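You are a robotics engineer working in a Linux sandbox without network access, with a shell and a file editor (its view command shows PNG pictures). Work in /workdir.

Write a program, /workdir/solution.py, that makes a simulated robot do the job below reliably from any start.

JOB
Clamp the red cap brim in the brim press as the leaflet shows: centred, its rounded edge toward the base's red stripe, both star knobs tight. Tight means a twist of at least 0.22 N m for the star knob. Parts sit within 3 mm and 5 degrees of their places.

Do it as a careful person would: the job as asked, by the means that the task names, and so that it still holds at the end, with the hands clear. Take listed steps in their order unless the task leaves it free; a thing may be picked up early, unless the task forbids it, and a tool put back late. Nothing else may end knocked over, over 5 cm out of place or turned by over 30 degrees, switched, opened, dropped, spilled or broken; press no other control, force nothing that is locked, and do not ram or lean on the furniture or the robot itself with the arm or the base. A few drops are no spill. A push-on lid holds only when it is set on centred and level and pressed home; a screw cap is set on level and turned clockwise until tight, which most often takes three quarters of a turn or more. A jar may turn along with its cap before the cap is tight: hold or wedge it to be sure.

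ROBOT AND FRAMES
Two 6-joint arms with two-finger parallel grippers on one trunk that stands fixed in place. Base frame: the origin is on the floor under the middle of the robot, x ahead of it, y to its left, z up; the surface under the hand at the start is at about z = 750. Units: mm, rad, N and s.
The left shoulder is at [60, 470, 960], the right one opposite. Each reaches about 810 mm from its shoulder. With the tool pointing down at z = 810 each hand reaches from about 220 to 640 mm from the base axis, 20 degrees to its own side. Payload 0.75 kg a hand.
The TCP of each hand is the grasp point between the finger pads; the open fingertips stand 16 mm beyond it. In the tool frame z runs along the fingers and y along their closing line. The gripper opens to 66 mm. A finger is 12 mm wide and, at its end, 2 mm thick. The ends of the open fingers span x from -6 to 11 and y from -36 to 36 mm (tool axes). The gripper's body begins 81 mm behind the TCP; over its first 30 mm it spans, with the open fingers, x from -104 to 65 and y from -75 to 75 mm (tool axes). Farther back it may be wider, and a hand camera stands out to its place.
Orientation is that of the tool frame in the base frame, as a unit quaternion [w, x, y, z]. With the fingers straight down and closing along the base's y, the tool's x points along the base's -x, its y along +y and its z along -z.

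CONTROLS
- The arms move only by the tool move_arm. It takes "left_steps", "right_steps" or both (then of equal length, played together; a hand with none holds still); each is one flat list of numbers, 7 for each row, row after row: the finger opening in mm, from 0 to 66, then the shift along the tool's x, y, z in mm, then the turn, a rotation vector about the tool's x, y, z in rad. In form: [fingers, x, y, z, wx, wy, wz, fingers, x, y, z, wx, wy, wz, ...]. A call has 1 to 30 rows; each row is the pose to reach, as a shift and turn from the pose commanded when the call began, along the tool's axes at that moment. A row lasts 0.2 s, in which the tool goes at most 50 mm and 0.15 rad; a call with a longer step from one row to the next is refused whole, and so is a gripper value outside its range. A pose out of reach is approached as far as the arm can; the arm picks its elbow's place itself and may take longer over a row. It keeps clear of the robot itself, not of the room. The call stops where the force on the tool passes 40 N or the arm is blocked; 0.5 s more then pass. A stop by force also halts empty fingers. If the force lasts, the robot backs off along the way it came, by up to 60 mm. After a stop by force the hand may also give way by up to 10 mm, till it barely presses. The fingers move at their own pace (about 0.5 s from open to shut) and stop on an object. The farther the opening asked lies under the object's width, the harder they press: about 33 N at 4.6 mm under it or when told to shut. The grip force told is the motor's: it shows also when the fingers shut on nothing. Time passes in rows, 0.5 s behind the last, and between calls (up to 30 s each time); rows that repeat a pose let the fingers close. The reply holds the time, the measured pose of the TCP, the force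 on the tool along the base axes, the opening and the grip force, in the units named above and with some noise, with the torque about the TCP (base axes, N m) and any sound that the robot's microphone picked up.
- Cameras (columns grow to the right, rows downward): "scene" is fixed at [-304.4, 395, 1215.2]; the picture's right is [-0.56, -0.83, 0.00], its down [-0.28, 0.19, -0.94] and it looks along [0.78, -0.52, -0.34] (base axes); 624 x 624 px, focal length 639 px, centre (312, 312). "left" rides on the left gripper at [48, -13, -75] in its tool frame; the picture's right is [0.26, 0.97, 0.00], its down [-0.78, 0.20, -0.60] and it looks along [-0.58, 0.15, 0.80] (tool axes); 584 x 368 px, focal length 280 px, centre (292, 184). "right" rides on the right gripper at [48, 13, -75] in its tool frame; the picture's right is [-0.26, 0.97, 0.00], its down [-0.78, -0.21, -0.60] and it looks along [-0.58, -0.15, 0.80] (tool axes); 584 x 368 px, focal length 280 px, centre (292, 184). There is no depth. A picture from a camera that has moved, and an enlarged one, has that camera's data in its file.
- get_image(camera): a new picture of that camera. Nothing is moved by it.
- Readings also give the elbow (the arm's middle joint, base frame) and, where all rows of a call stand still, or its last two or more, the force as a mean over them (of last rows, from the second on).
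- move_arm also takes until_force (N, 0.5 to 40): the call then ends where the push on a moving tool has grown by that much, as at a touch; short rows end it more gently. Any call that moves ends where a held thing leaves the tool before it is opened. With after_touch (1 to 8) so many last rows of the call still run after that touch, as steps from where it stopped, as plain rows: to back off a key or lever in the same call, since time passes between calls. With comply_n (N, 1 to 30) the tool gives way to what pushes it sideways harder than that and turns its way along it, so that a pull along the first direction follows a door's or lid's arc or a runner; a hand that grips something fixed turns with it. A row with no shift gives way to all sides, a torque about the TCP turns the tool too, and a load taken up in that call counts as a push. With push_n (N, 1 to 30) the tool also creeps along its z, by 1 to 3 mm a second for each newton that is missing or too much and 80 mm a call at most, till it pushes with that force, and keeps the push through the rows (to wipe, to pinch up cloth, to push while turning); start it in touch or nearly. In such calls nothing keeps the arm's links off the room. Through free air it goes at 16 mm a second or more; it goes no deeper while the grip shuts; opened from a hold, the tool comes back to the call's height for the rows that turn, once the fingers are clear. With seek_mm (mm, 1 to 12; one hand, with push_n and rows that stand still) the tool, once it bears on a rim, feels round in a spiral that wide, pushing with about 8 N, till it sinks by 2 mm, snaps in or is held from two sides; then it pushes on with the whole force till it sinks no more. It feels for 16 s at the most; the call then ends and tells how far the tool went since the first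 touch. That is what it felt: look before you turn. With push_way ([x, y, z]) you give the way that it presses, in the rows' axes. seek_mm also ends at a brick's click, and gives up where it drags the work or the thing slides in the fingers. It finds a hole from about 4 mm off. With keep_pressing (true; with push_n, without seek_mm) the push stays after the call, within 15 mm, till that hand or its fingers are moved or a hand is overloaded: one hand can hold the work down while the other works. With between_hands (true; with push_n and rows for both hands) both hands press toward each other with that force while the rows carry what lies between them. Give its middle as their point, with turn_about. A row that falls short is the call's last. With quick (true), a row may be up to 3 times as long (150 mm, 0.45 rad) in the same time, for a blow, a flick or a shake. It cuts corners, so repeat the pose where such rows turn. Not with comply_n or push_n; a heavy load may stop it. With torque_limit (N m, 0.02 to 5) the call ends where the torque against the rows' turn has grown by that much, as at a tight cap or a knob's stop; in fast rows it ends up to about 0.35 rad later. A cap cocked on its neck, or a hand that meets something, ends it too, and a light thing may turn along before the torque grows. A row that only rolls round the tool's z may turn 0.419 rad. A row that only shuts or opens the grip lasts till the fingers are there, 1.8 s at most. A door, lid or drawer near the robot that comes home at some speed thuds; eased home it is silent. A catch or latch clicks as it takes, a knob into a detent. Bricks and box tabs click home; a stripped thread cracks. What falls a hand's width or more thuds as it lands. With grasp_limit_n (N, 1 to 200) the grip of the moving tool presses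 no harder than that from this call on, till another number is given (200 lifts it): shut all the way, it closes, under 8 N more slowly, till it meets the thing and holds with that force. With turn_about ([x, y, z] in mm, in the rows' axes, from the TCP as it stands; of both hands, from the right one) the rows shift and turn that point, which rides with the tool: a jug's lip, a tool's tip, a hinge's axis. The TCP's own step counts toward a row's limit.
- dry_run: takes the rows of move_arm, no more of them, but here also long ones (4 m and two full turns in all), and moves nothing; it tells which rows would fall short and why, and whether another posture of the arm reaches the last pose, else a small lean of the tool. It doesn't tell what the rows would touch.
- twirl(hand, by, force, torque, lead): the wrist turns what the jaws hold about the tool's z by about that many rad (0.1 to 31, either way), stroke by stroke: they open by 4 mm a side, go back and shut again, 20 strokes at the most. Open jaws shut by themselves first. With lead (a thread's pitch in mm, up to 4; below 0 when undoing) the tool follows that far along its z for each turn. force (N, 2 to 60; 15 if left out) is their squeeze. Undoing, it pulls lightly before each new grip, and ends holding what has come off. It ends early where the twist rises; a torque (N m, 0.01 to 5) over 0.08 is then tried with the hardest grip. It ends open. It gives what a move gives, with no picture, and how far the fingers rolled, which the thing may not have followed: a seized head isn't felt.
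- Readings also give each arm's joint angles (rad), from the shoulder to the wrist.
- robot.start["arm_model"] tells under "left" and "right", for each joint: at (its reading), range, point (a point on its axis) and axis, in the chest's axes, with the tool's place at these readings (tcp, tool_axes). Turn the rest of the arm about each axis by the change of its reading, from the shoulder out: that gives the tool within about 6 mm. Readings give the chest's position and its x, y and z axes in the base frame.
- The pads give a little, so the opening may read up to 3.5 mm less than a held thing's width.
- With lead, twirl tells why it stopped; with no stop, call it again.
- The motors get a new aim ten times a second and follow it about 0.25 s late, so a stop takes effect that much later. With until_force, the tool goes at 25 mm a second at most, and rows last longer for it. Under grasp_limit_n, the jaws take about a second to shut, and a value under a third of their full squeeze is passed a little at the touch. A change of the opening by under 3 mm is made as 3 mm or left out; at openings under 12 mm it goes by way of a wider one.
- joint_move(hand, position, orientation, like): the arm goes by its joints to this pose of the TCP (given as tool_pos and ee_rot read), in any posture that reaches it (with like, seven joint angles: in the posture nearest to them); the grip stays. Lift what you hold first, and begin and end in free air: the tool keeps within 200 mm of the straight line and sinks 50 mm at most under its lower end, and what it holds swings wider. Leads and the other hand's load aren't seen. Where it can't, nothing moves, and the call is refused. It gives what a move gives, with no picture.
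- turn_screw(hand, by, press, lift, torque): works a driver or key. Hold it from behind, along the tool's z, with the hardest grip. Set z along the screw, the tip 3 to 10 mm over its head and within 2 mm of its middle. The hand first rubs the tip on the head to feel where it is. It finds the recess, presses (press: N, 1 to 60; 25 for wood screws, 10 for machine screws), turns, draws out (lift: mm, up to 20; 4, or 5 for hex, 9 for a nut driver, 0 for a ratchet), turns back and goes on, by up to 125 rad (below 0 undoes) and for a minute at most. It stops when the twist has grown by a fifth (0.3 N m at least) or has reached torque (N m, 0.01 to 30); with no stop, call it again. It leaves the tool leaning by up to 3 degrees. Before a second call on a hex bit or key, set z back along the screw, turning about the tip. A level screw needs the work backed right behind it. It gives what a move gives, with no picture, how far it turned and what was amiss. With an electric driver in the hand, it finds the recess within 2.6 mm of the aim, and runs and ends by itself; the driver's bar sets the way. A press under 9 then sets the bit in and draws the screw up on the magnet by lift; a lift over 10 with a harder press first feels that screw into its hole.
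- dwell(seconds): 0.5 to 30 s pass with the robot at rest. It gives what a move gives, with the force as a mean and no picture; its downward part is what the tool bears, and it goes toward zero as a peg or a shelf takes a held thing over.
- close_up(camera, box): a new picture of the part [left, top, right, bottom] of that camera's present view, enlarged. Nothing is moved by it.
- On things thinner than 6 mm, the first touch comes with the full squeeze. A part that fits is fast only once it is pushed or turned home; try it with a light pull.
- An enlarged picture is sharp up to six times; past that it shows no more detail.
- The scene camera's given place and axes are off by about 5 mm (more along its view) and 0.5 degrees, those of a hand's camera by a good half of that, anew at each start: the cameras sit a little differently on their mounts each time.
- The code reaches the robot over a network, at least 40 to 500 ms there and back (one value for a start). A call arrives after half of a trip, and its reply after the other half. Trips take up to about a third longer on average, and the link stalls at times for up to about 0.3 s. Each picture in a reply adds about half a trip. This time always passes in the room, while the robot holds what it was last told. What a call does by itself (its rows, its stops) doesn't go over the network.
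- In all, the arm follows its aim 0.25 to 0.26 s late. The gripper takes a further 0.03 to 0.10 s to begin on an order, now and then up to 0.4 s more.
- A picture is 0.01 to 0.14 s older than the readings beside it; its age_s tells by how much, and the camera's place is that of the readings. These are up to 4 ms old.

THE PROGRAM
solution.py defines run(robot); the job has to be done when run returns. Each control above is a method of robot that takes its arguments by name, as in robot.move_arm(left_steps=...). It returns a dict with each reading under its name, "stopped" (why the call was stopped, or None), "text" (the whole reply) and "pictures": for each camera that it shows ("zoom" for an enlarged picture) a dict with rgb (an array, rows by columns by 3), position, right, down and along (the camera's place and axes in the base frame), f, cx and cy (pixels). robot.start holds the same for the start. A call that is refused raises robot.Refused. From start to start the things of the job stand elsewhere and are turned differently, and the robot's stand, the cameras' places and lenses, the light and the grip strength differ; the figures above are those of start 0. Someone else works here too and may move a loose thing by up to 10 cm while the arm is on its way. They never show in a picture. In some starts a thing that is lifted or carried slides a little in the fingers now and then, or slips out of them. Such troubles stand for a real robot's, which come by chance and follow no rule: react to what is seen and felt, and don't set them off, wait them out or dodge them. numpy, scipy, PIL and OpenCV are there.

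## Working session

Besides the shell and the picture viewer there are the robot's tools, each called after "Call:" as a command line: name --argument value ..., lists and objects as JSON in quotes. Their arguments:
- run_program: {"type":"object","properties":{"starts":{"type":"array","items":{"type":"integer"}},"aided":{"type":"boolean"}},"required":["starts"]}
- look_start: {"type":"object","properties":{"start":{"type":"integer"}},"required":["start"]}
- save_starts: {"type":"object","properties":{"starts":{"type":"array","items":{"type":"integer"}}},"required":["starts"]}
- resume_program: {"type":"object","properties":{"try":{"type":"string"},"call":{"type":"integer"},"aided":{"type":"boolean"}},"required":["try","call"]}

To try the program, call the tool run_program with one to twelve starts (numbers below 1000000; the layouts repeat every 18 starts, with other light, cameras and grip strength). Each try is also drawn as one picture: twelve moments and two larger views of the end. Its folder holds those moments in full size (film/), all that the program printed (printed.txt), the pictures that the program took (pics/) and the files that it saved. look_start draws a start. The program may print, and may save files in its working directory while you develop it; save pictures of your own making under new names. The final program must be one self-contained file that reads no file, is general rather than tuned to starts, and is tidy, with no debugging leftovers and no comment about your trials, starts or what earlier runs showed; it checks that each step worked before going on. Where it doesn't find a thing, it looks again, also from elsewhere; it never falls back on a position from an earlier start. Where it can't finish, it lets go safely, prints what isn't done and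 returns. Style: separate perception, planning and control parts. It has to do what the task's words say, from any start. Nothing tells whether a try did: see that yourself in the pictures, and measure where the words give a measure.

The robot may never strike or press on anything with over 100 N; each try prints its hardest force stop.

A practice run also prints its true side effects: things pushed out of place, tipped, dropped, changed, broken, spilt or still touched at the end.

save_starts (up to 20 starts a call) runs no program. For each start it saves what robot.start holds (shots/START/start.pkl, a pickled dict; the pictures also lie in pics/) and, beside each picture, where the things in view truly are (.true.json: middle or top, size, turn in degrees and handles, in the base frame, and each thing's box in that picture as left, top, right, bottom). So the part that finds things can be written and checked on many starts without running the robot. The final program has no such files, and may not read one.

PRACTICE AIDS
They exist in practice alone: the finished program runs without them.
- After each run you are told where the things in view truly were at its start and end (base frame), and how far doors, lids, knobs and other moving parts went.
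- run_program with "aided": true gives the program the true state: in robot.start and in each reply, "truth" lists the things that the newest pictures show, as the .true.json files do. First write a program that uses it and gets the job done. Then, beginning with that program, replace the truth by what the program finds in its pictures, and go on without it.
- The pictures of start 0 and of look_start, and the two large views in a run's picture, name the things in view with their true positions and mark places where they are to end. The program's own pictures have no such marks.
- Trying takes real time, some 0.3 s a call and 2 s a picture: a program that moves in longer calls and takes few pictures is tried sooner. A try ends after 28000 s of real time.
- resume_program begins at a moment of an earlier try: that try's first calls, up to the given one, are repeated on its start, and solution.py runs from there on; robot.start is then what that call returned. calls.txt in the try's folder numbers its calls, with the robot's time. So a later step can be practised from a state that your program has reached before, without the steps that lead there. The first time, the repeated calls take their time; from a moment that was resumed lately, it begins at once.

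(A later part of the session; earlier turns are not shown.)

```bash
cd /workdir && cat src/28_colour.py src/30_vision.py
```

```text
# ======================================================================================
# Perception: colours
# ======================================================================================

# For each material, the mean of (log brightness, log red/green, log green/blue) relative
# to the table top, and the lower triangle of the root of their covariance.
COLOURS = {
    "table": ((-0.05, 0.00, 0.00), (0.220, 0.003, 0.019, 0.002, 0.008, 0.018)),
    "board": ((-0.31, 0.18, 0.41), (0.260, -0.008, 0.026, -0.028, 0.028, 0.036)),
    "mould": ((-0.48, 0.32, 0.48), (0.260, -0.029, 0.030, -0.054, 0.040, 0.042)),
    "stripe": ((-0.72, 0.80, 0.11), (0.180, -0.100, 0.120, -0.011, 0.011, 0.028)),
    "brim": ((-0.83, 0.90, -0.10), (0.230, -0.050, 0.070, 0.000, -0.011, 0.028)),
    "steel": ((-0.71, -0.09, 0.02), (0.200, 0.011, 0.022, 0.008, 0.004, 0.020)),
    "black": ((-1.25, -0.03, 0.05), (0.280, -0.004, 0.034, -0.003, 0.016, 0.038)),
    "white": ((0.05, 0.00, 0.13), (0.300, -0.032, 0.038, -0.040, 0.045, 0.024)),
    "zinc": ((-0.20, -0.03, 0.09), (0.220, 0.001, 0.019, -0.004, 0.007, 0.019)),
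    "brass": ((-0.75, 0.22, 0.75), (0.350, -0.010, 0.060, -0.030, 0.040, 0.130)),
}
HUES = np.array([[1 / 3, 1 / 3, 1 / 3], [1, -1, 0], [0, 1, -1]], np.float32)


def hues(rgb):
    return np.log(cv2.GaussianBlur(rgb.astype(np.float32), (0, 0), 0.8) + 3) @ HUES.T


def materials(rgb, table):
    """The probability of each material at each pixel, given the hues of the table top."""
    features = (hues(rgb) - np.float32(table)).reshape(-1, 3).T
    odds = {}
    for name, (mean, triangle) in COLOURS.items():
        root = np.zeros((3, 3), np.float32)
        root[np.tril_indices(3)] = triangle
        distance = np.square(np.linalg.inv(root) @ (features - np.float32(mean)[:, None])).sum(0)
        odds[name] = (1 + distance / 8) ** -5.5 / root.diagonal().prod()
    total = sum(odds.values()) + 0.3
    return {name: (value / total).reshape(rgb.shape[:2]).astype(np.float16) for name, value in odds.items()}


def table_hues(samples):
    """The commonest colour among the brighter, less yellow samples of the work area."""
    bright = samples[samples[:, 0] > np.quantile(samples[:, 0], 0.4)]
    warmth = bright[:, 1] + bright[:, 2]
    mode = np.median(bright[warmth < np.quantile(warmth, 0.4)], axis=0)
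    for _ in range(10):
        weights = np.exp(-0.5 * np.square((samples - mode) / (0.3, 0.04, 0.04)).sum(1))
        mode = weights @ samples / weights.sum()
    return mode


# ======================================================================================
# Perception: pictures
# ======================================================================================

OPPONENT = np.array([[1 / 3, 1 / 3, 1 / 3], [1.2, -1.2, 0], [0.6, 0.6, -1.2]], np.float32)


class View:
    """A picture, with the readings of both arms when it was taken."""

    def __init__(self, camera, picture, joints, openings):
        self.camera, self.joints, self.openings = camera, joints, openings
        self.rgb = np.asarray(picture["rgb"])
        self.f = picture["f"]
        self.centre = np.array([picture["cx"], picture["cy"]]) - 0.5
        self.size = np.array(self.rgb.shape[1::-1])
        self.table = np.zeros(3)
        self.mask(())

    def project(self, points):
        return points[..., :2] / np.maximum(points[..., 2:], 1) * self.f + self.centre

    def may_show(self, mesh, T):
        """Whether a solid at this pose in the camera's axes is in or near the picture."""
        points = carry(T, mesh.vertices)
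        pixels = self.project(points[points[:, 2] > 15])
        return len(pixels) > 0 and (pixels.max(0) > 0).all() and (pixels.min(0) < self.size).all()

    def uncovered(self, solids):
        """The pixels off the border that none of these (mesh, pose in the camera's axes) cover."""
        free = np.ones(self.rgb.shape[:2], np.uint8)
        for mesh, T in solids:
            corners = carry(T, mesh.vertices)[mesh.faces]
            for triangle in self.project(corners[corners[..., 2].min(1) > 1]):
                cv2.fillConvexPoly(free, np.round(triangle).astype(np.int32), 0)
        return cv2.erode(free, np.ones((5, 5), np.uint8), borderValue=0)

    def mask(self, solids):
        self.free, self.maps = self.uncovered(solids), {}

    def index(self, pixels, level=0):
        """Flat indices of the nearest pixels in the picture shrunk by `level` halvings."""
        width, height = self.size >> level
        spot = ((pixels + 0.5) * ((width, height) / self.size)).astype(np.int32)
        return np.clip(spot[..., 1], 0, height - 1) * width + np.clip(spot[..., 0], 0, width - 1)

    def is_free(self, pixels):
        return self.free.ravel()[self.index(pixels)] > 0

    def shrunk(self, image, level):
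        return cv2.resize(image, tuple(self.size >> level), interpolation=cv2.INTER_AREA)

    @cached_property
    def tones(self):
        """Brightness and two colour differences, with about the same grain at all levels."""
        return cv2.GaussianBlur(np.sqrt(self.rgb.astype(np.float32) + 4) @ OPPONENT.T, (0, 0), 0.6)

    @cached_property
    def faint(self):
        """The step in tone that just stands out from the grain."""
        return max(0.15, 2.5 * np.median(norm(self.tones[::4, 2::4] - self.tones[::4, :-2:4])))

    def share(self, colours):
        """How likely each pixel shows one of these materials."""
        if "materials" not in self.maps:
            self.maps["materials"] = materials(self.rgb, self.table)
        return sum(self.maps["materials"][name].astype(np.float32) for name in colours)

    def rim_map(self, colours, level):
        """Per pixel, four numbers that `rim_weights` turns into the evidence for an outline."""
        if (colours, level) not in self.maps:
            gx, gy = slopes(self.shrunk(self.tones, level))
            xx, yy, xy = (gx * gx).sum(2), (gy * gy).sum(2), (gx * gy).sum(2)
            edge = np.dstack([xx - yy, 2 * xy]) / (xx + yy + 0.5 ** 2)[..., None]
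            step = -np.dstack(slopes(self.shrunk(self.share(colours), level)))
            free = self.shrunk(self.free.astype(np.float32), level) > 0.99
            free = cv2.erode(free.astype(np.uint8), np.ones((3, 3), np.uint8), borderValue=0)
            self.maps[colours, level] = (np.dstack([edge, step]) * free[..., None]).reshape(-1, 4)
        return self.maps[colours, level]

    def edges_near(self, pixels, normals, reach):
        """How far along each normal the likeliest edge lies, and how distinct it is (0 to 1)."""
        half = int(np.ceil(2.5 * reach)) + 2
        steps = np.arange(-half, half + 1)
        along = normals[:, ::-1] * (1, -1)
        grid = (pixels[:, None, None] + along[:, None, None] * np.array([-1.5, 0, 1.5])[:, None, None]
                + normals[:, None, None] * steps[:, None]).astype(np.float32)
        tones = cv2.remap(self.tones, grid.reshape(len(pixels), -1, 2), None, cv2.INTER_LINEAR,
                          borderMode=cv2.BORDER_REPLICATE).reshape(len(pixels), 3, -1, 3).mean(1)
        step = norm(tones[:, 2:] - tones[:, :-2])
        before, here, after = step[:, :-2], step[:, 1:-1], step[:, 2:]
        peak = (here >= before) & (here > after) & (here > self.faint)
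        merit = peak * np.minimum(here, 2) * np.exp(-0.5 * (steps[2:-2] / reach) ** 2)
        best = np.arange(len(pixels)), merit.argmax(1)
        bend = np.minimum(before - 2 * here + after, -1e-6)
        distance = (steps[2:-2] + 0.5 * (before - after) / bend)[best]
        return distance * peak[best], peak[best] * np.minimum(here[best] / (3 * self.faint), 1)


def slopes(image):
    return cv2.Sobel(image, cv2.CV_32F, 1, 0) / 4, cv2.Sobel(image, cv2.CV_32F, 0, 1) / 4


def rim_weights(normals):
    """An outline shows as an edge across its normal, and as the end of the thing's colour."""
    x, y = normals.T
    return np.c_[x * x - y * y, 2 * x * y, x, y].astype(np.float32) / 2


def hidden(points, solids):
    """Which points lie behind one of the solids (mesh, pose), all in the camera's axes."""
    out = np.zeros(len(points), bool)
    rays = points / points[:, 2:]
    for mesh, T in solids:
        vertices = carry(T, mesh.vertices)
        near = ~out & (points[:, 2] > vertices[:, 2].min())
        if vertices[:, 2].min() > 5:
            spread = vertices / vertices[:, 2:]
            near &= ((rays >= spread.min(0)) & (rays <= spread.max(0))).all(1)
        if near.any():
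            a, b, c = np.moveaxis(vertices[mesh.faces], 1, 0)
            sides = np.stack([np.cross(b, c), np.cross(c, a), np.cross(a, b)])
            volume = (a * sides[0]).sum(1)
            front = volume < -1e-6
            parts = (sides[:, front] / volume[front, None]) @ rays[near].T
            out[near] = ((parts.min(0) > 1e-9) & (parts.sum(0) * (points[near, 2] - 0.4) > 1)).any(0)
    return out


# ======================================================================================
# Perception: fitting a known shape to pictures
# ======================================================================================

@dataclass
class Sight:
    """A view, the pose of its camera, and the other solids in the camera's axes."""
    view: View
    camera: np.ndarray
    solids: list


class Outline:
    """Points along those edges of a thing at pose T that a camera would see."""

    def __init__(self, kind, T, sight, count):
        mesh, self.view, self.back = kind.mesh, sight.view, inv(sight.camera)
        seen = self.back @ T
        facing = ((inv(seen)[:3, 3] - mesh.vertices[mesh.faces[:, 0]]) * mesh.normals).sum(1) > 0
        first, second = facing[mesh.edge_faces].T
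        chosen = np.flatnonzero((first != second) | (mesh.creased & first & second))
        start, end = np.moveaxis(mesh.vertices[mesh.edges[chosen]], 1, 0)
        lengths = np.cumsum(norm(end - start))
        distance = max(norm(carry(seen, mesh.middle))[0] - mesh.radius / 2, 40)
        gap = max(2.5 * distance / self.view.f, lengths[-1] / count)
        marks = np.arange(gap / 2, lengths[-1], gap)
        on = np.searchsorted(lengths, marks)
        self.tangents = unit(end - start)[on]
        self.points = end[on] - self.tangents * (lengths[on] - marks)[:, None]
        self.rim = (first != second)[chosen][on]
        outward = mesh.normals[mesh.edge_faces[chosen][on]].sum(1)
        across = np.cross(self.points - inv(seen)[:3, 3], self.tangents)
        self.tangents *= np.where((across * outward).sum(1) < 0, -1, 1)[:, None]
        self.keep((carry(seen, self.points)[:, 2] > 15) & (self.points[:, 2] > kind.trusted))
        self.keep(~hidden(carry(seen, self.points), [(mesh, seen)] + sight.solids))
        self.place(T)

    def keep(self, which):
        self.points, self.tangents, self.rim = self.points[which], self.tangents[which], self.rim[which]

    def place(self, T):
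        """Pixels, outward normals, and the slope of each point's move along its normal by twist."""
        seen = self.back @ T
        points = carry(seen, self.points)
        across = np.cross(points, self.tangents @ seen[:3, :3].T)
        across /= np.maximum(norm(across[:, :2]), 1e-9)[:, None]
        self.pixels, self.normals = self.view.project(points), across[:, :2]
        self.scale = self.view.f / np.maximum(points[:, 2], 1)
        slope = across * self.scale[:, None] @ seen[:3, :3]
        self.slopes = np.c_[slope, np.cross(self.points, slope)]

    def evidence(self, colours, poses, level):
        """For each of many poses, the summed evidence for the rim."""
        pixels = self.view.project(carry((self.back @ poses).astype(np.float32),
                                         self.points[self.rim].astype(np.float32)))
        found = self.view.rim_map(colours, level)[self.view.index(pixels, level)]
        return found.reshape(len(poses), -1) @ rim_weights(self.normals[self.rim]).ravel()


@dataclass
class Fit:
    """A fitted pose. A twist x from it costs x'Hx / 2 - g'x, with H information and g pull."""
    pose: np.ndarray
    information: np.ndarray = field(default_factory=lambda: np.zeros((6, 6)))
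    pull: np.ndarray = field(default_factory=lambda: np.zeros(6))
    points: int = 0        # points of the rim in view
    match: float = 0.0     # the share of them that lie on an edge

    @property
    def good(self):
        return self.points >= 20 and self.match >= 0.55


def search(kind, sights, T, spread):
    """The pose whose rim best agrees with the pictures, among those the covariance allows."""
    outlines = [Outline(kind, T, sight, 260) for sight in sights]
    outlines = [outline for outline in outlines if outline.rim.sum() > 5]
    if not outlines:
        return T
    slopes = np.vstack([outline.slopes[outline.rim] for outline in outlines])
    root = np.linalg.cholesky(spread)
    motion = (slopes @ root).T @ (slopes @ root) / len(slopes)
    blur = np.sqrt(np.trace(motion))
    if blur < 1.0:
        return T
    extent = max(np.ptp(outline.pixels, axis=0).min() for outline in outlines)
    top = int(np.clip(np.log2(min(blur / 2, extent / 7) + 1e-9), 0, 3))
    draw = np.random.default_rng(0).standard_normal
    trials = np.vstack([np.zeros(6), draw((int(np.clip(100 * (blur / 2 ** top) ** 2, 200, 3000)), 6))])
    for level in np.repeat(np.arange(top, -1, -1), 2):
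        poses = T @ nudge(trials @ root.T)
        merit = sum(outline.evidence(kind.colours, poses, level) for outline in outlines)
        best = trials[np.argsort(0.5 * (trials ** 2).sum(1) - 150 * merit / len(slopes))[:20]]
        jitter = np.linalg.cholesky(np.linalg.inv(4 * np.eye(6) + motion / (0.45 * 2 ** level) ** 2))
        trials = np.vstack([best, np.repeat(best, 15, 0) + draw((300, 6)) @ jitter.T])
    return T @ nudge(root @ best[0])


def fit(kind, sights, guess, spread):
    """Fit a thing's edges to the pictures, from a guess with this covariance of twist."""
    T = search(kind, sights, guess, spread)
    stiffness = np.linalg.inv(spread)
    for reach in (2.0, 1.5, 1.2, 1.0, 1.0):
        if reach in (2.0, 1.2):
            outlines = [Outline(kind, T, sight, 700) for sight in sights]
            for outline in outlines:
                outline.keep(outline.view.is_free(outline.pixels))
        result, matched = Fit(T), 0
        for outline in (outline for outline in outlines if len(outline.points)):
            outline.place(T)
            slack = max(1.0, 0.25 * np.median(outline.scale))
            miss, clear = outline.view.edges_near(outline.pixels, outline.normals, reach * slack)
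            weight = clear * np.where(outline.rim, 1, 0.5) / (1 + (miss / (0.6 * reach * slack)) ** 2) ** 2
            weight /= (0.4 * slack) ** 2 * max(1, weight.sum() / 25)
            result.information += outline.slopes.T @ (outline.slopes * weight[:, None])
            result.pull += outline.slopes.T @ (weight * miss)
            result.points += outline.rim.sum()
            matched += (outline.rim & (clear > 0) & (np.abs(miss) < 0.9 * slack)).sum()
        result.match = matched / max(result.points, 1)
        if kind.round:
            result.information[5] = result.information[:, 5] = result.pull[5] = 0
        T = T @ nudge(np.linalg.solve(result.information + stiffness,
                                      result.pull - stiffness @ offset(guess, T)))
    return result


def colour_match(kind, sights, T):
    """How well the visible surface of a thing at pose T shows the colours it should."""
    points, normals = kind.surface
    agreed, counted = np.zeros((2, len(kind.coats)))
    for sight in sights:
        seen = inv(sight.camera) @ T
        spots = carry(seen, points)
        pixels = sight.view.project(spots)
        facing = -(unit(spots) * (normals @ seen[:3, :3].T)).sum(1)
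        weights = np.where(facing > 0.2, facing, 0) * sight.view.is_free(pixels)
        weights[weights > 0] *= ~hidden(spots[weights > 0], [(kind.mesh, seen)] + sight.solids)
        for i, (colours, where) in enumerate(kind.coats):
            share = sight.view.share(colours).ravel()[sight.view.index(pixels)]
            agreed[i] += (weights * share)[where(points)].sum()
            counted[i] += weights[where(points)].sum()
    return (agreed / np.maximum(counted, 1e-9)) @ np.sqrt(counted) / max(np.sqrt(counted).sum(), 1e-9)


# ======================================================================================
# Perception: searching the table for a kind of thing by its colours
# ======================================================================================

class Grid:
    """Square cells over a part of the table; maps on it are indexed [x, y]."""

    def __init__(self, low, high, cell):
        self.low, self.cell = np.array(low, float), cell
        self.shape = tuple(((high - self.low) // cell).astype(int) + 1)

    def index(self, points):
        cells = np.nan_to_num(np.round((points[..., :2] - self.low) / self.cell)).astype(int)
        return np.clip(cells[..., 0], 0, self.shape[0] - 1), np.clip(cells[..., 1], 0, self.shape[1] - 1)

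    def point(self, i, j):
        return self.low + self.cell * np.stack([i, j], -1)

    def sample(self, sight, image, height):
        """A picture's values at the cells raised to this height; zero behind the camera."""
        view = sight.view
        lens = np.array([[view.f, 0, view.centre[0]], [0, view.f, view.centre[1]], [0, 0, 1]])
        cells = np.array([[0, self.cell, self.low[0]], [self.cell, 0, self.low[1]], [0, 0, height], [0, 0, 1]])
        mapping = lens @ inv(sight.camera)[:3] @ cells
        i, j = np.ogrid[:self.shape[0], :self.shape[1]]
        ahead = mapping[2, 0] * j + mapping[2, 1] * i + mapping[2, 2] > 20
        return ahead * cv2.warpPerspective(image, mapping, self.shape[::-1],
                                           flags=cv2.INTER_LINEAR | cv2.WARP_INVERSE_MAP)


def disc(radius):
    return cv2.getStructuringElement(cv2.MORPH_ELLIPSE, (2 * int(radius) + 1,) * 2)


class ColourVolume:
    """For layers of cells above the table, how much of a colour all pictures show there."""
    LAYER = 7.0

    def __init__(self, sights, grid):
        self.sights, self.grid, self.layers, self.shares = sights, grid, {}, {}

    def layer(self, colours, number):
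        if (colours, number) not in self.layers:
            if colours not in self.shares:
                self.shares[colours] = [s.view.free * (s.view.share(colours) if colours else np.float32(1))
                                        for s in self.sights]
            total = sum(self.grid.sample(sight, share, TABLE + number * self.LAYER)
                        for sight, share in zip(self.sights, self.shares[colours]))
            self.layers[colours, number] = total / (self.layer((), number) + 0.3) if colours else total
        return self.layers[colours, number]

    def mean(self, colours, points):
        """For each cell, the mean share at these points taken relative to it."""
        total = np.zeros(self.grid.shape, np.float32)
        for x, y, z in points:
            i, j = int(round(x / self.grid.cell)), int(round(y / self.grid.cell))
            values = self.layer(colours, int(round((z - TABLE) / self.LAYER)))
            target = total[max(-i, 0):max(len(total) - i, 0), max(-j, 0):max(total.shape[1] - j, 0)]
            target += values[max(i, 0):, max(j, 0):][:target.shape[0], :target.shape[1]]
        return total / len(points)

    def proposals(self, kind, count, allowed=True):
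        """Likely (score, roll, yaw, x, y) of a kind: its colours inside, and not around it."""
        points, normals = kind.surface
        out = []
        for roll, period in kind.rests:
            T = kind.resting(roll, 0, 0, 0, TABLE + (BOARD_TOP + kind.lifts[-1]) / 2)
            upward = (normals @ T[:3, :3].T)[:, 2] > -0.5
            patches = [(colours, carry(T, points[where(points) & upward])) for colours, where in kind.coats]
            patches = [(colours, spots[::len(spots) // 24 + 1]) for colours, spots in patches if len(spots)]
            corners = carry(T, kind.mesh.vertices)
            rays = turn_z(np.arange(16) * WHOLE / 16 + 0.2)[:, :3, 0]
            reach = ((np.abs(corners[:, :2]).max(0) + 9) / np.abs(rays[:, :2])).min(1)
            around = rays * reach[:, None] + Z * corners[:, 2].mean()
            yaws = np.arange(0, max(period, 0.01), np.clip(7 / kind.mesh.radius, 0.1, WHOLE / 12))
            scores = np.array([np.mean([self.mean(colours, carry(turn, spots)) for colours, spots in patches], 0)
                               - 0.6 * self.mean(kind.colours, carry(turn, around)) for turn in turn_z(yaws)])
            best = scores.max(0) * allowed
            peaks = np.argwhere((best == ndimage.maximum_filter(best, 7)) & (best > 0.08))
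            out += [(best[i, j], roll, yaws[scores[:, i, j].argmax()], *self.grid.point(i, j)) for i, j in peaks]
        return sorted(out, reverse=True)[:count]
```

```bash
cd /workdir && cat src/35_world.py src/40_eyes.py
```

```text
# ======================================================================================
# Perception: one estimate of where the things, the hands and the cameras truly are
# ======================================================================================

@dataclass(eq=False)
class Thing:
    """A thing, with its pose in its parent: the room (None), a hand or another thing."""
    kind: Kind
    parent: object
    local: np.ndarray
    slot: slice = None
    prior: tuple = None


def spread_of(kind, T, across, up, tilt, yaw):
    """The covariance of twist for these deviations, in the parent's axes about the middle."""
    about = adjoint(inv(T) @ shift(*carry(T, kind.mesh.middle)[0]))
    return about @ np.diag(np.square([across, across, up, tilt, tilt, yaw])) @ about.T


class World:
    """An iterated Kalman filter over the things' poses and the errors of arms and cameras.

    An arm's errors are the pose of its stand, joint offsets, flex under its own weight,
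    the camera's mount, and a slack that is renewed as the arm moves.
    """

    ARM_ERRORS = {"stand": [4, 4, 4, 0.012, 0.012, 0.001], "joints": [0.035] * 6,
                  "flex": [1e-6, 0.015, 0.015, 0.006, 0.006, 1e-6], "slack": [0.001] * 6,
                  "mount": [2.5, 2.5, 2.5, 0.006, 0.006, 0.006]}
    SCENE_ERROR = [5, 5, 9, 0.009, 0.009, 0.009]
    SIGHTING_ERROR = np.diag(np.square([0.1] * 3 + [0.0005] * 3))

    def __init__(self, start):
        self.arms = {hand: Kinematics(start, hand) for hand in HANDS}
        errors = {(hand, name): size for hand in HANDS for name, size in self.ARM_ERRORS.items()}
        errors["scene", "mount"] = self.SCENE_ERROR
        self.slots = {key: slice(6 * i, 6 * i + 6) for i, key in enumerate(errors)}
        self.sizes = np.concatenate(list(errors.values()))
        self.cov = np.diag(self.sizes ** 2)
        self.errors = np.zeros(len(self.cov))
        self.mounts = {name: camera_pose(picture) for name, picture in start["pictures"].items()}
        for hand in HANDS:
            self.mounts[hand] = inv(self.arms[hand].start_tool) @ self.mounts[hand]
        self.last_joints = {hand: self.arms[hand].read(start) for hand in HANDS}
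        self.things = []

    # ---- poses

    def error(self, *key):
        return self.errors[self.slots[key]]

    def stand(self, hand):
        at = shift(*self.arms[hand].shoulder)
        return at @ nudge(self.error(hand, "stand")) @ inv(at)

    def bend(self, hand, q):
        """How far the true joint angles lie from those read."""
        return (self.error(hand, "joints") + self.error(hand, "slack")
                + self.error(hand, "flex") * self.arms[hand].loads(q))

    def tool(self, hand, q):
        """The true tool poses for these joint readings."""
        return self.stand(hand) @ self.arms[hand].tool(q + self.bend(hand, q))

    def joints_for(self, hand, T):
        """The joint readings for these true tool poses; NaN beyond the reach."""
        q = self.arms[hand].solve(inv(self.stand(hand)) @ T)
        return q - self.bend(hand, q - self.error(hand, "joints"))

    def mount(self, camera):
        return self.mounts[camera] @ nudge(self.error(camera, "mount"))

    def pose(self, what, joints=None):
        """The pose in the room of a thing or a hand."""
        if what is None:
            return np.eye(4)
        if isinstance(what, Thing):
            return self.pose(what.parent, joints) @ what.local
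        return self.tool(what, (joints or self.last_joints)[what])

    def camera(self, view):
        return self.pose(view.camera if view.camera in HANDS else None, view.joints) @ self.mount(view.camera)

    def motion(self, what, joints):
        """How each entry of the state moves a thing or a hand, as twists in the room."""
        if isinstance(what, Thing):
            out = self.motion(what.parent, joints)
            if what.slot:
                out[:, what.slot] = adjoint(self.pose(what, joints))
            return out
        out = np.zeros((6, len(self.cov)))
        if what in HANDS:
            arm, q = self.arms[what], joints[what]
            screws = adjoint(self.stand(what)) @ arm.screws(q + self.bend(what, q))
            out[:, self.slots[what, "stand"]] = adjoint(shift(*arm.shoulder))
            out[:, self.slots[what, "joints"]] = out[:, self.slots[what, "slack"]] = screws
            out[:, self.slots[what, "flex"]] = screws * arm.loads(q)
        return out

    def relative(self, view, thing):
        """A thing's pose in a camera, and how the state moves it there (in the thing's axes)."""
        T, camera = self.pose(thing, view.joints), self.camera(view)
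        motion = self.motion(thing, view.joints) - self.motion(view.camera, view.joints)
        motion[:, self.slots[view.camera, "mount"]] -= adjoint(camera)
        return inv(camera) @ T, adjoint(inv(T)) @ motion

    # ---- changes

    def add(self, kind, local, spread, parent=None):
        thing = Thing(kind, parent, local, slice(len(self.cov), len(self.cov) + 6))
        self.cov = np.pad(self.cov, (0, 6))
        self.things.append(thing)
        self.put(thing, parent, local, spread)
        return thing

    def put(self, thing, parent, local, spread):
        """Forget what was known of a thing's pose and take this instead."""
        thing.parent, thing.local, thing.prior = parent, local, (local, spread)
        self.cov[thing.slot] = self.cov[:, thing.slot] = 0
        self.cov[thing.slot, thing.slot] = spread

    def redefine(self, thing, twin):
        """Take other axes for a thing that looks the same in them."""
        thing.local = thing.local @ twin
        self.cov[thing.slot] = adjoint(inv(twin)) @ self.cov[thing.slot]
        self.cov[:, thing.slot] = self.cov[:, thing.slot] @ adjoint(inv(twin)).T

    def loosen(self, thing, spread):
        self.cov[thing.slot, thing.slot] += spread

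    def follow(self, joints):
        """Take new joint readings; the farther an arm went, the less of its slack remains."""
        for hand in HANDS:
            kept = np.exp(-norm(joints[hand] - self.last_joints[hand]) / 0.4)
            slot = self.slots[hand, "slack"]
            self.errors[slot] *= kept
            self.cov[slot] *= kept
            self.cov[:, slot] *= kept
            self.cov[slot, slot] += (1 - kept ** 2) * np.diag(np.square(self.ARM_ERRORS["slack"]))
        self.last_joints = dict(joints)

    def correct(self, step):
        self.errors += step[:len(self.errors)]
        for thing in self.things:
            thing.local = thing.local @ nudge(step[thing.slot])

    def absorb(self, view, thing, found):
        """Update the state with a fit whose pose is in the camera's axes."""
        total = np.zeros(len(self.cov))
        for _ in range(3):
            T, slope = self.relative(view, thing)
            lever = self.cov @ slope.T
            gain = np.linalg.inv(np.eye(6) + found.information @ (slope @ lever + self.SIGHTING_ERROR))
            step = lever @ gain @ (found.pull - found.information @ (offset(found.pose, T) - slope @ total))
            self.correct(step - total)
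            total = step
        self.cov -= lever @ gain @ found.information @ lever.T
        self.cov = (self.cov + self.cov.T) / 2

    def slack_in(self, slope):
        """The covariance of a sighting's twist that no lasting error of the arms explains."""
        columns = [slope[:, self.slots[hand, "slack"]] * self.ARM_ERRORS["slack"] for hand in HANDS]
        return sum(part @ part.T for part in columns) + self.SIGHTING_ERROR

    def adjust(self, sightings, tolerances):
        """Solve afresh from the priors and many (view, thing, fit); odd ones lose their weight."""
        count = len(self.errors)
        for tolerance in tolerances:
            information, pull = np.zeros_like(self.cov), np.zeros(len(self.cov))
            information[:count, :count], pull[:count] = np.diag(self.sizes ** -2), -self.errors / self.sizes ** 2
            for thing in self.things:
                stiffness = information[thing.slot, thing.slot] = np.linalg.inv(thing.prior[1])
                pull[thing.slot] = -stiffness @ offset(thing.prior[0], thing.local)
            for view, thing, found in sightings:
                T, slope = self.relative(view, thing)
                gain = np.linalg.inv(np.eye(6) + found.information @ self.slack_in(slope) * tolerance ** 2)
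                for hand in HANDS:
                    slope[:, self.slots[hand, "slack"]] = 0
                miss = offset(found.pose, T)
                gain *= found.match ** 2 / (1 + miss @ gain @ found.information @ miss / 12)
                information += slope.T @ gain @ found.information @ slope
                pull += slope.T @ gain @ (found.pull - found.information @ miss)
            self.cov = np.linalg.inv(information)
            self.correct(self.cov @ pull)


def camera_pose(picture):
    axes = [picture["right"], picture["down"], picture["along"]]
    return pose(square_up(np.transpose(axes)), picture["position"])


# ======================================================================================
# Perception: looking, tracking and finding
# ======================================================================================

WORK_AREA = ((130, -520), (770, 560))
TABLE_GRID = Grid((0, -700), (1000, 760), 2)


class Eyes:
    """Takes pictures and keeps the world's estimate in step with them."""

    def __init__(self, link, world):
        self.link, self.world = link, world
        self.tables, self.fingers = {}, []
        self.known = np.zeros(TABLE_GRID.shape, bool)

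    def look(self, camera):
        return self.view_of(camera, self.link.call("get_image", camera=camera)["pictures"][camera], self.link.reply)

    def view_of(self, camera, picture, reply):
        arms = self.world.arms
        joints = {hand: arms[hand].read(reply) for hand in HANDS}
        if camera in HANDS:
            exact = arms[camera].solve(camera_pose(picture) @ inv(self.world.mounts[camera]))
            if np.abs(exact - joints[camera]).max() < 0.02:
                joints[camera] = exact
        view = View(camera, picture, joints, {hand: reply[hand + "_opening"] for hand in HANDS})
        self.prepare(view)
        return view

    def prepare(self, view):
        """Mask the camera's own fingers and set its white balance."""
        view.table = self.tables.get(view.camera, view.table)
        if view.camera in HANDS:
            back = inv(self.world.mount(view.camera))
            view.mask([(hull, back @ shift(y=side * view.openings[view.camera] / 2))
                       for side, hull in FINGER_HULLS.items()])

    def sight(self, view, without=None):
        """What may hide a thing in this view: the other things and the other grippers."""
        world = self.world
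        camera = world.camera(view)
        solids = [(thing.kind.mesh, world.pose(thing, view.joints))
                  for thing in world.things if thing is not without]
        for hand in sorted(set(HANDS) - {view.camera}):
            tool = world.pose(hand, view.joints)
            solids += [(GRIPPER_BODY, tool)] + [(hull, tool @ shift(y=side * view.openings[hand] / 2))
                                                for side, hull in FINGER_HULLS.items()]
        return Sight(view, camera, [(mesh, inv(camera) @ T) for mesh, T in solids])

    # ---- things whose place is about known

    def measure(self, view, thing, doubt=0.0):
        """Fit a thing where it is expected; doubt widens the search by so many times the slack."""
        world = self.world
        T, slope = world.relative(view, thing)
        if not view.may_show(thing.kind.mesh, T):
            return Fit(T)
        solids = self.sight(view, thing).solids if thing.slot else []
        spread = 1.5 * slope @ world.cov @ slope.T + doubt ** 2 * world.slack_in(slope) + world.SIGHTING_ERROR
        return fit(thing.kind, [Sight(view, np.eye(4), solids)], T, spread)

    def observe(self, camera):
        """Take a picture and update all that it shows, the largest things first. Gives the fits."""
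        view, fits = self.look(camera), {}
        for thing in sorted(self.world.things, key=lambda thing: (thing.kind is not BASE, -thing.kind.mesh.radius)):
            fits[thing] = self.measure(view, thing)
            if fits[thing].good:
                self.world.absorb(view, thing, fits[thing])
        return fits

    def finger_sightings(self, view):
        """The fingertips tell how the camera sits on its hand."""
        view.mask(())
        fingers = [Thing(kind, view.camera, shift(y=side * view.openings[view.camera] / 2))
                   for side, kind in FINGERS.items()]
        return [(view, finger, self.measure(view, finger)) for finger in fingers]

    # ---- things whose place is not known

    def floors_under(self, points):
        """The heights of the table, the boards and the base's plate under these points."""
        heights = np.full(len(points), TABLE)
        for thing in self.world.things:
            if thing.kind in (BRIM_BOARD, CLAMP_BOARD, BASE):
                local = carry(inv(self.world.pose(thing)), points)
                over = (np.abs(local) < thing.kind.mesh.vertices.max(0))[:, :2].all(1)
                heights[over] = TABLE + (PLATE_TOP if thing.kind is BASE else BOARD_TOP)
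        return np.unique(heights)

    def best_sights(self, sights, kind, T, count):
        """The sights that show most of a thing at pose T."""
        def shown(sight):
            points = carry(inv(sight.camera) @ T, kind.surface[0][::10])
            free = sight.view.is_free(sight.view.project(points)) & (points[:, 2] > 20)
            free[free] = ~hidden(points[free], sight.solids)
            return free.mean() ** 2 * sight.view.f / norm(points.mean(0))

        merits = np.array([shown(sight) for sight in sights])
        return [sights[i] for i in np.argsort(-merits)[:count] if merits[i] > 0.1 * merits.max()]

    def hunches(self, kind, sights, area, count):
        """Resting poses where the colours suggest a thing of this kind, or where a holder would offer it."""
        grid = Grid(*area, 4 if kind.mesh.radius < 50 else 6)
        cells = np.dstack([grid.point(*np.indices(grid.shape)), np.full(grid.shape, TABLE)])
        allowed = np.ones(grid.shape, bool)
        for leaflet in (thing for thing in self.world.things if thing.kind is LEAFLET):
            local = carry(inv(self.world.pose(leaflet)), cells)
            allowed &= (np.abs(local[..., 0]) > 215) | (local[..., 1] < -100)
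        proposals = ColourVolume(sights, grid).proposals(kind, 4 + count * (len(kind.rests) + 2), allowed)
        for merit, roll, yaw, x, y in proposals:
            if merit > 0.4 * proposals[min(count, len(proposals)) - 1][0]:
                for floor in self.floors_under(carry(kind.resting(roll, yaw, x, y, TABLE), kind.surface[0])):
                    for lift in kind.lifts if floor == TABLE + BOARD_TOP else (0,):
                        yield kind.resting(roll, yaw, x, y, floor + lift)
        for board in (thing for thing in self.world.things if thing.kind is CLAMP_BOARD and kind is WASHER):
            for (*_, x, y), way in itertools.product(board.kind.holders, (1, -1)):
                yield self.world.pose(board) @ shift(way * x, way * y, BOARD_TOP + kind.lifts[-1])

    def candidates(self, kind, views, area, count, without=None):
        """Scored poses of a kind in an area, best first and clear of one another and of known things."""
        sights = [self.sight(view, without) for view in views]
        scored = []
        for T in self.hunches(kind, sights, area, count):
            chosen = self.best_sights(sights, kind, T, 4)
            tilt = 0.13 if kind.leans else 0.03
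            found = fit(kind, chosen, T, spread_of(kind, T, 4, 3, tilt, 0.08 + 2 / kind.mesh.radius))
            if found.points >= 20:
                scored.append((found.match * (0.3 + 0.7 * colour_match(kind, chosen, found.pose)), found.pose))
        taken = [self.world.pose(thing) for thing in self.world.things if thing.kind is kind and thing is not without]
        out = []
        for score, T in sorted(scored, key=lambda entry: -entry[0]):
            if all(norm(kind.middle_at(T) - kind.middle_at(other)) > 19 for other in taken):
                out.append((score, T))
                taken.append(T)
        return out

    # ---- the first look round

    def balance(self, views):
        """Each camera's white balance, from the colour of the table top."""
        x, y = np.mgrid[250:600:6, -350:400:6].reshape(2, -1)
        points = np.c_[x, y, np.full(len(x), TABLE)]
        for camera in sorted({view.camera for view in views}):
            samples = []
            for view in (view for view in views if view.camera == camera):
                pixels = view.project(carry(inv(self.world.camera(view)), points))
                samples.append(hues(view.rgb).reshape(-1, 3)[view.index(pixels[view.is_free(pixels)])])
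            self.tables[camera] = table_hues(np.vstack(samples))

    def find_boards(self, views):
        """The two largest patches of wood; the brim's board is the one with red over it."""
        sights = [self.sight(view) for view in views]
        volume = ColourVolume(sights, Grid(*WORK_AREA, 8))
        places = [np.array(place[3:]) for place in volume.proposals(BRIM_BOARD, 20)]
        places = places[:1] + [place for place in places if norm(place - places[0]) > 220][:1]
        if len(places) < 2:
            raise Trouble("the two boards are not in view")
        red = ndimage.uniform_filter(volume.layer(("brim",), 6), 25)
        places.sort(key=lambda place: -red[volume.grid.index(place)])
        for kind, place in zip((BRIM_BOARD, CLAMP_BOARD), places):
            guesses = kind.resting(0, np.arange(8) * HALF / 8, *place, TABLE)
            chosen = self.best_sights(sights, kind, guesses[0], 3)
            merits = [sum(fit(kind, [sight], T, spread_of(kind, T, 20, 8, 0.03, 0.1)).match for sight in chosen)
                      for T in guesses]
            T = guesses[np.argmax(merits)]
            self.world.add(kind, T, spread_of(kind, T, 15, 0.2, 0.001, 0.12))

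    def find_leaflet(self, views):
        """The large white sheet that faces the robot."""
        sights = [self.sight(view) for view in views]
        volume = ColourVolume(sights, Grid((400, -450), (1000, 500), 12))
        sheet = LEAFLET.surface[0][LEAFLET.surface[0][:, 2] < 150][::3]
        yaws = np.linspace(-0.7, 0.7, 15) - QUARTER
        margin = np.array([(x, -125, 0) for x in range(-200, 201, 25)])
        scores = np.array([volume.mean(("white",), carry(shift(z=TABLE) @ turn_z(yaw), sheet))
                           - volume.mean(("white",), carry(shift(z=TABLE) @ turn_z(yaw), margin)) for yaw in yaws])
        yaw, i, j = np.unravel_index(scores.argmax(), scores.shape)
        T = shift(*volume.grid.point(i, j), TABLE) @ turn_z(yaws[yaw])
        for size in (25, 8):
            T = fit(LEAFLET, sights, T, spread_of(LEAFLET, T, size, 0.2, 0.001, size / 200)).pose
        self.world.add(LEAFLET, T, spread_of(LEAFLET, T, 5, 0.2, 0.001, 0.03))

    def find(self, kind, views, count):
        for _, T in self.candidates(kind, views, WORK_AREA, count)[:count]:
            self.world.add(kind, *found_at(kind, T))

    def calibrate(self, views, doubt):
        """Fit all known things in all views, then solve for everything together."""
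        sightings = self.fingers + [(view, thing, self.measure(view, thing, doubt))
                                    for view in views for thing in self.world.things]
        self.world.adjust([entry for entry in sightings if entry[2].good], np.geomspace(doubt, 1, 5))
        return sightings

    def find_landmarks(self, views):
        """Set up the cameras and find the boards."""
        for hand in HANDS:
            self.fingers += max((self.finger_sightings(view) for view in views if view.camera == hand),
                                key=lambda sightings: sum(found.match for *_, found in sightings))
        self.world.adjust(self.fingers, (1, 1))
        for _ in range(2):
            for view in views:
                self.prepare(view)
            self.balance(views)
        self.find_boards(views)

    def find_all(self, views):
        """Calibrate on the large things, then find the small ones."""
        for doubt in (8, 5):
            self.calibrate(views, doubt)
        for kinds in ((BASE, BRIM), (LOWER, UPPER)):
            for kind in kinds:
                self.find(kind, views, 1)
            self.calibrate(views, 3)
        self.find_leaflet(views)
        for kind in (KNOB, SLEEVE, WASHER):
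            self.find(kind, views, 2)
        self.calibrate(views, 2)
        self.turn_boards()
        self.chart(views)

    def turn_boards(self):
        """A board looks the same after half a turn; what it offers shows where its holders are."""
        for board_kind, kind in ((BRIM_BOARD, BRIM), (CLAMP_BOARD, WASHER)):
            for board in (thing for thing in self.world.things if thing.kind is board_kind):
                holders = np.array(board_kind.holders)[:, 3:]
                places = np.array([(inv(board.local) @ thing.local)[:2, 3]
                                   for thing in self.world.things if thing.kind is kind]).reshape(-1, 1, 2)
                if norm(places + holders).min(initial=99) < norm(places - holders).min(initial=99):
                    self.world.redefine(board, turn_z(HALF))

    def chart(self, views):
        """Mark as known the cells that show bare table, and those under and close to known things."""
        seen, bare = np.zeros((2,) + TABLE_GRID.shape)
        for view in views:
            sight = self.sight(view)
            free = view.free * view.uncovered(sight.solids)
            tint = (hues(view.rgb) - view.table) / (1.1, 0.06, 0.06)
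            seen += TABLE_GRID.sample(sight, free.astype(np.float32), TABLE)
            bare += TABLE_GRID.sample(sight, (free * (norm(tint) < 1)).astype(np.float32), TABLE)
        covered = np.zeros(TABLE_GRID.shape, np.uint8)
        for thing in self.world.things:
            covered[TABLE_GRID.index(carry(self.world.pose(thing), thing.kind.cloud))] = 1
        known = cv2.dilate(covered, disc(7)) | ((bare > 0.5 * seen) & (seen > 0.5))
        self.known |= cv2.morphologyEx(known, cv2.MORPH_CLOSE, disc(8)) > 0


def found_at(kind, T):
    """The pose and covariance with which a thing that was just found enters the estimate."""
    if kind is BASE:
        T = kind.resting(0, heading(T[:3, 0]), *T[:2, 3], TABLE)
        return T, spread_of(kind, T, 4, 0.2, 0.001, 0.03)
    return T, spread_of(kind, T, 3, 3, 0.08 if kind.leans else 0.03, 0.05 + 1 / kind.mesh.radius)
```

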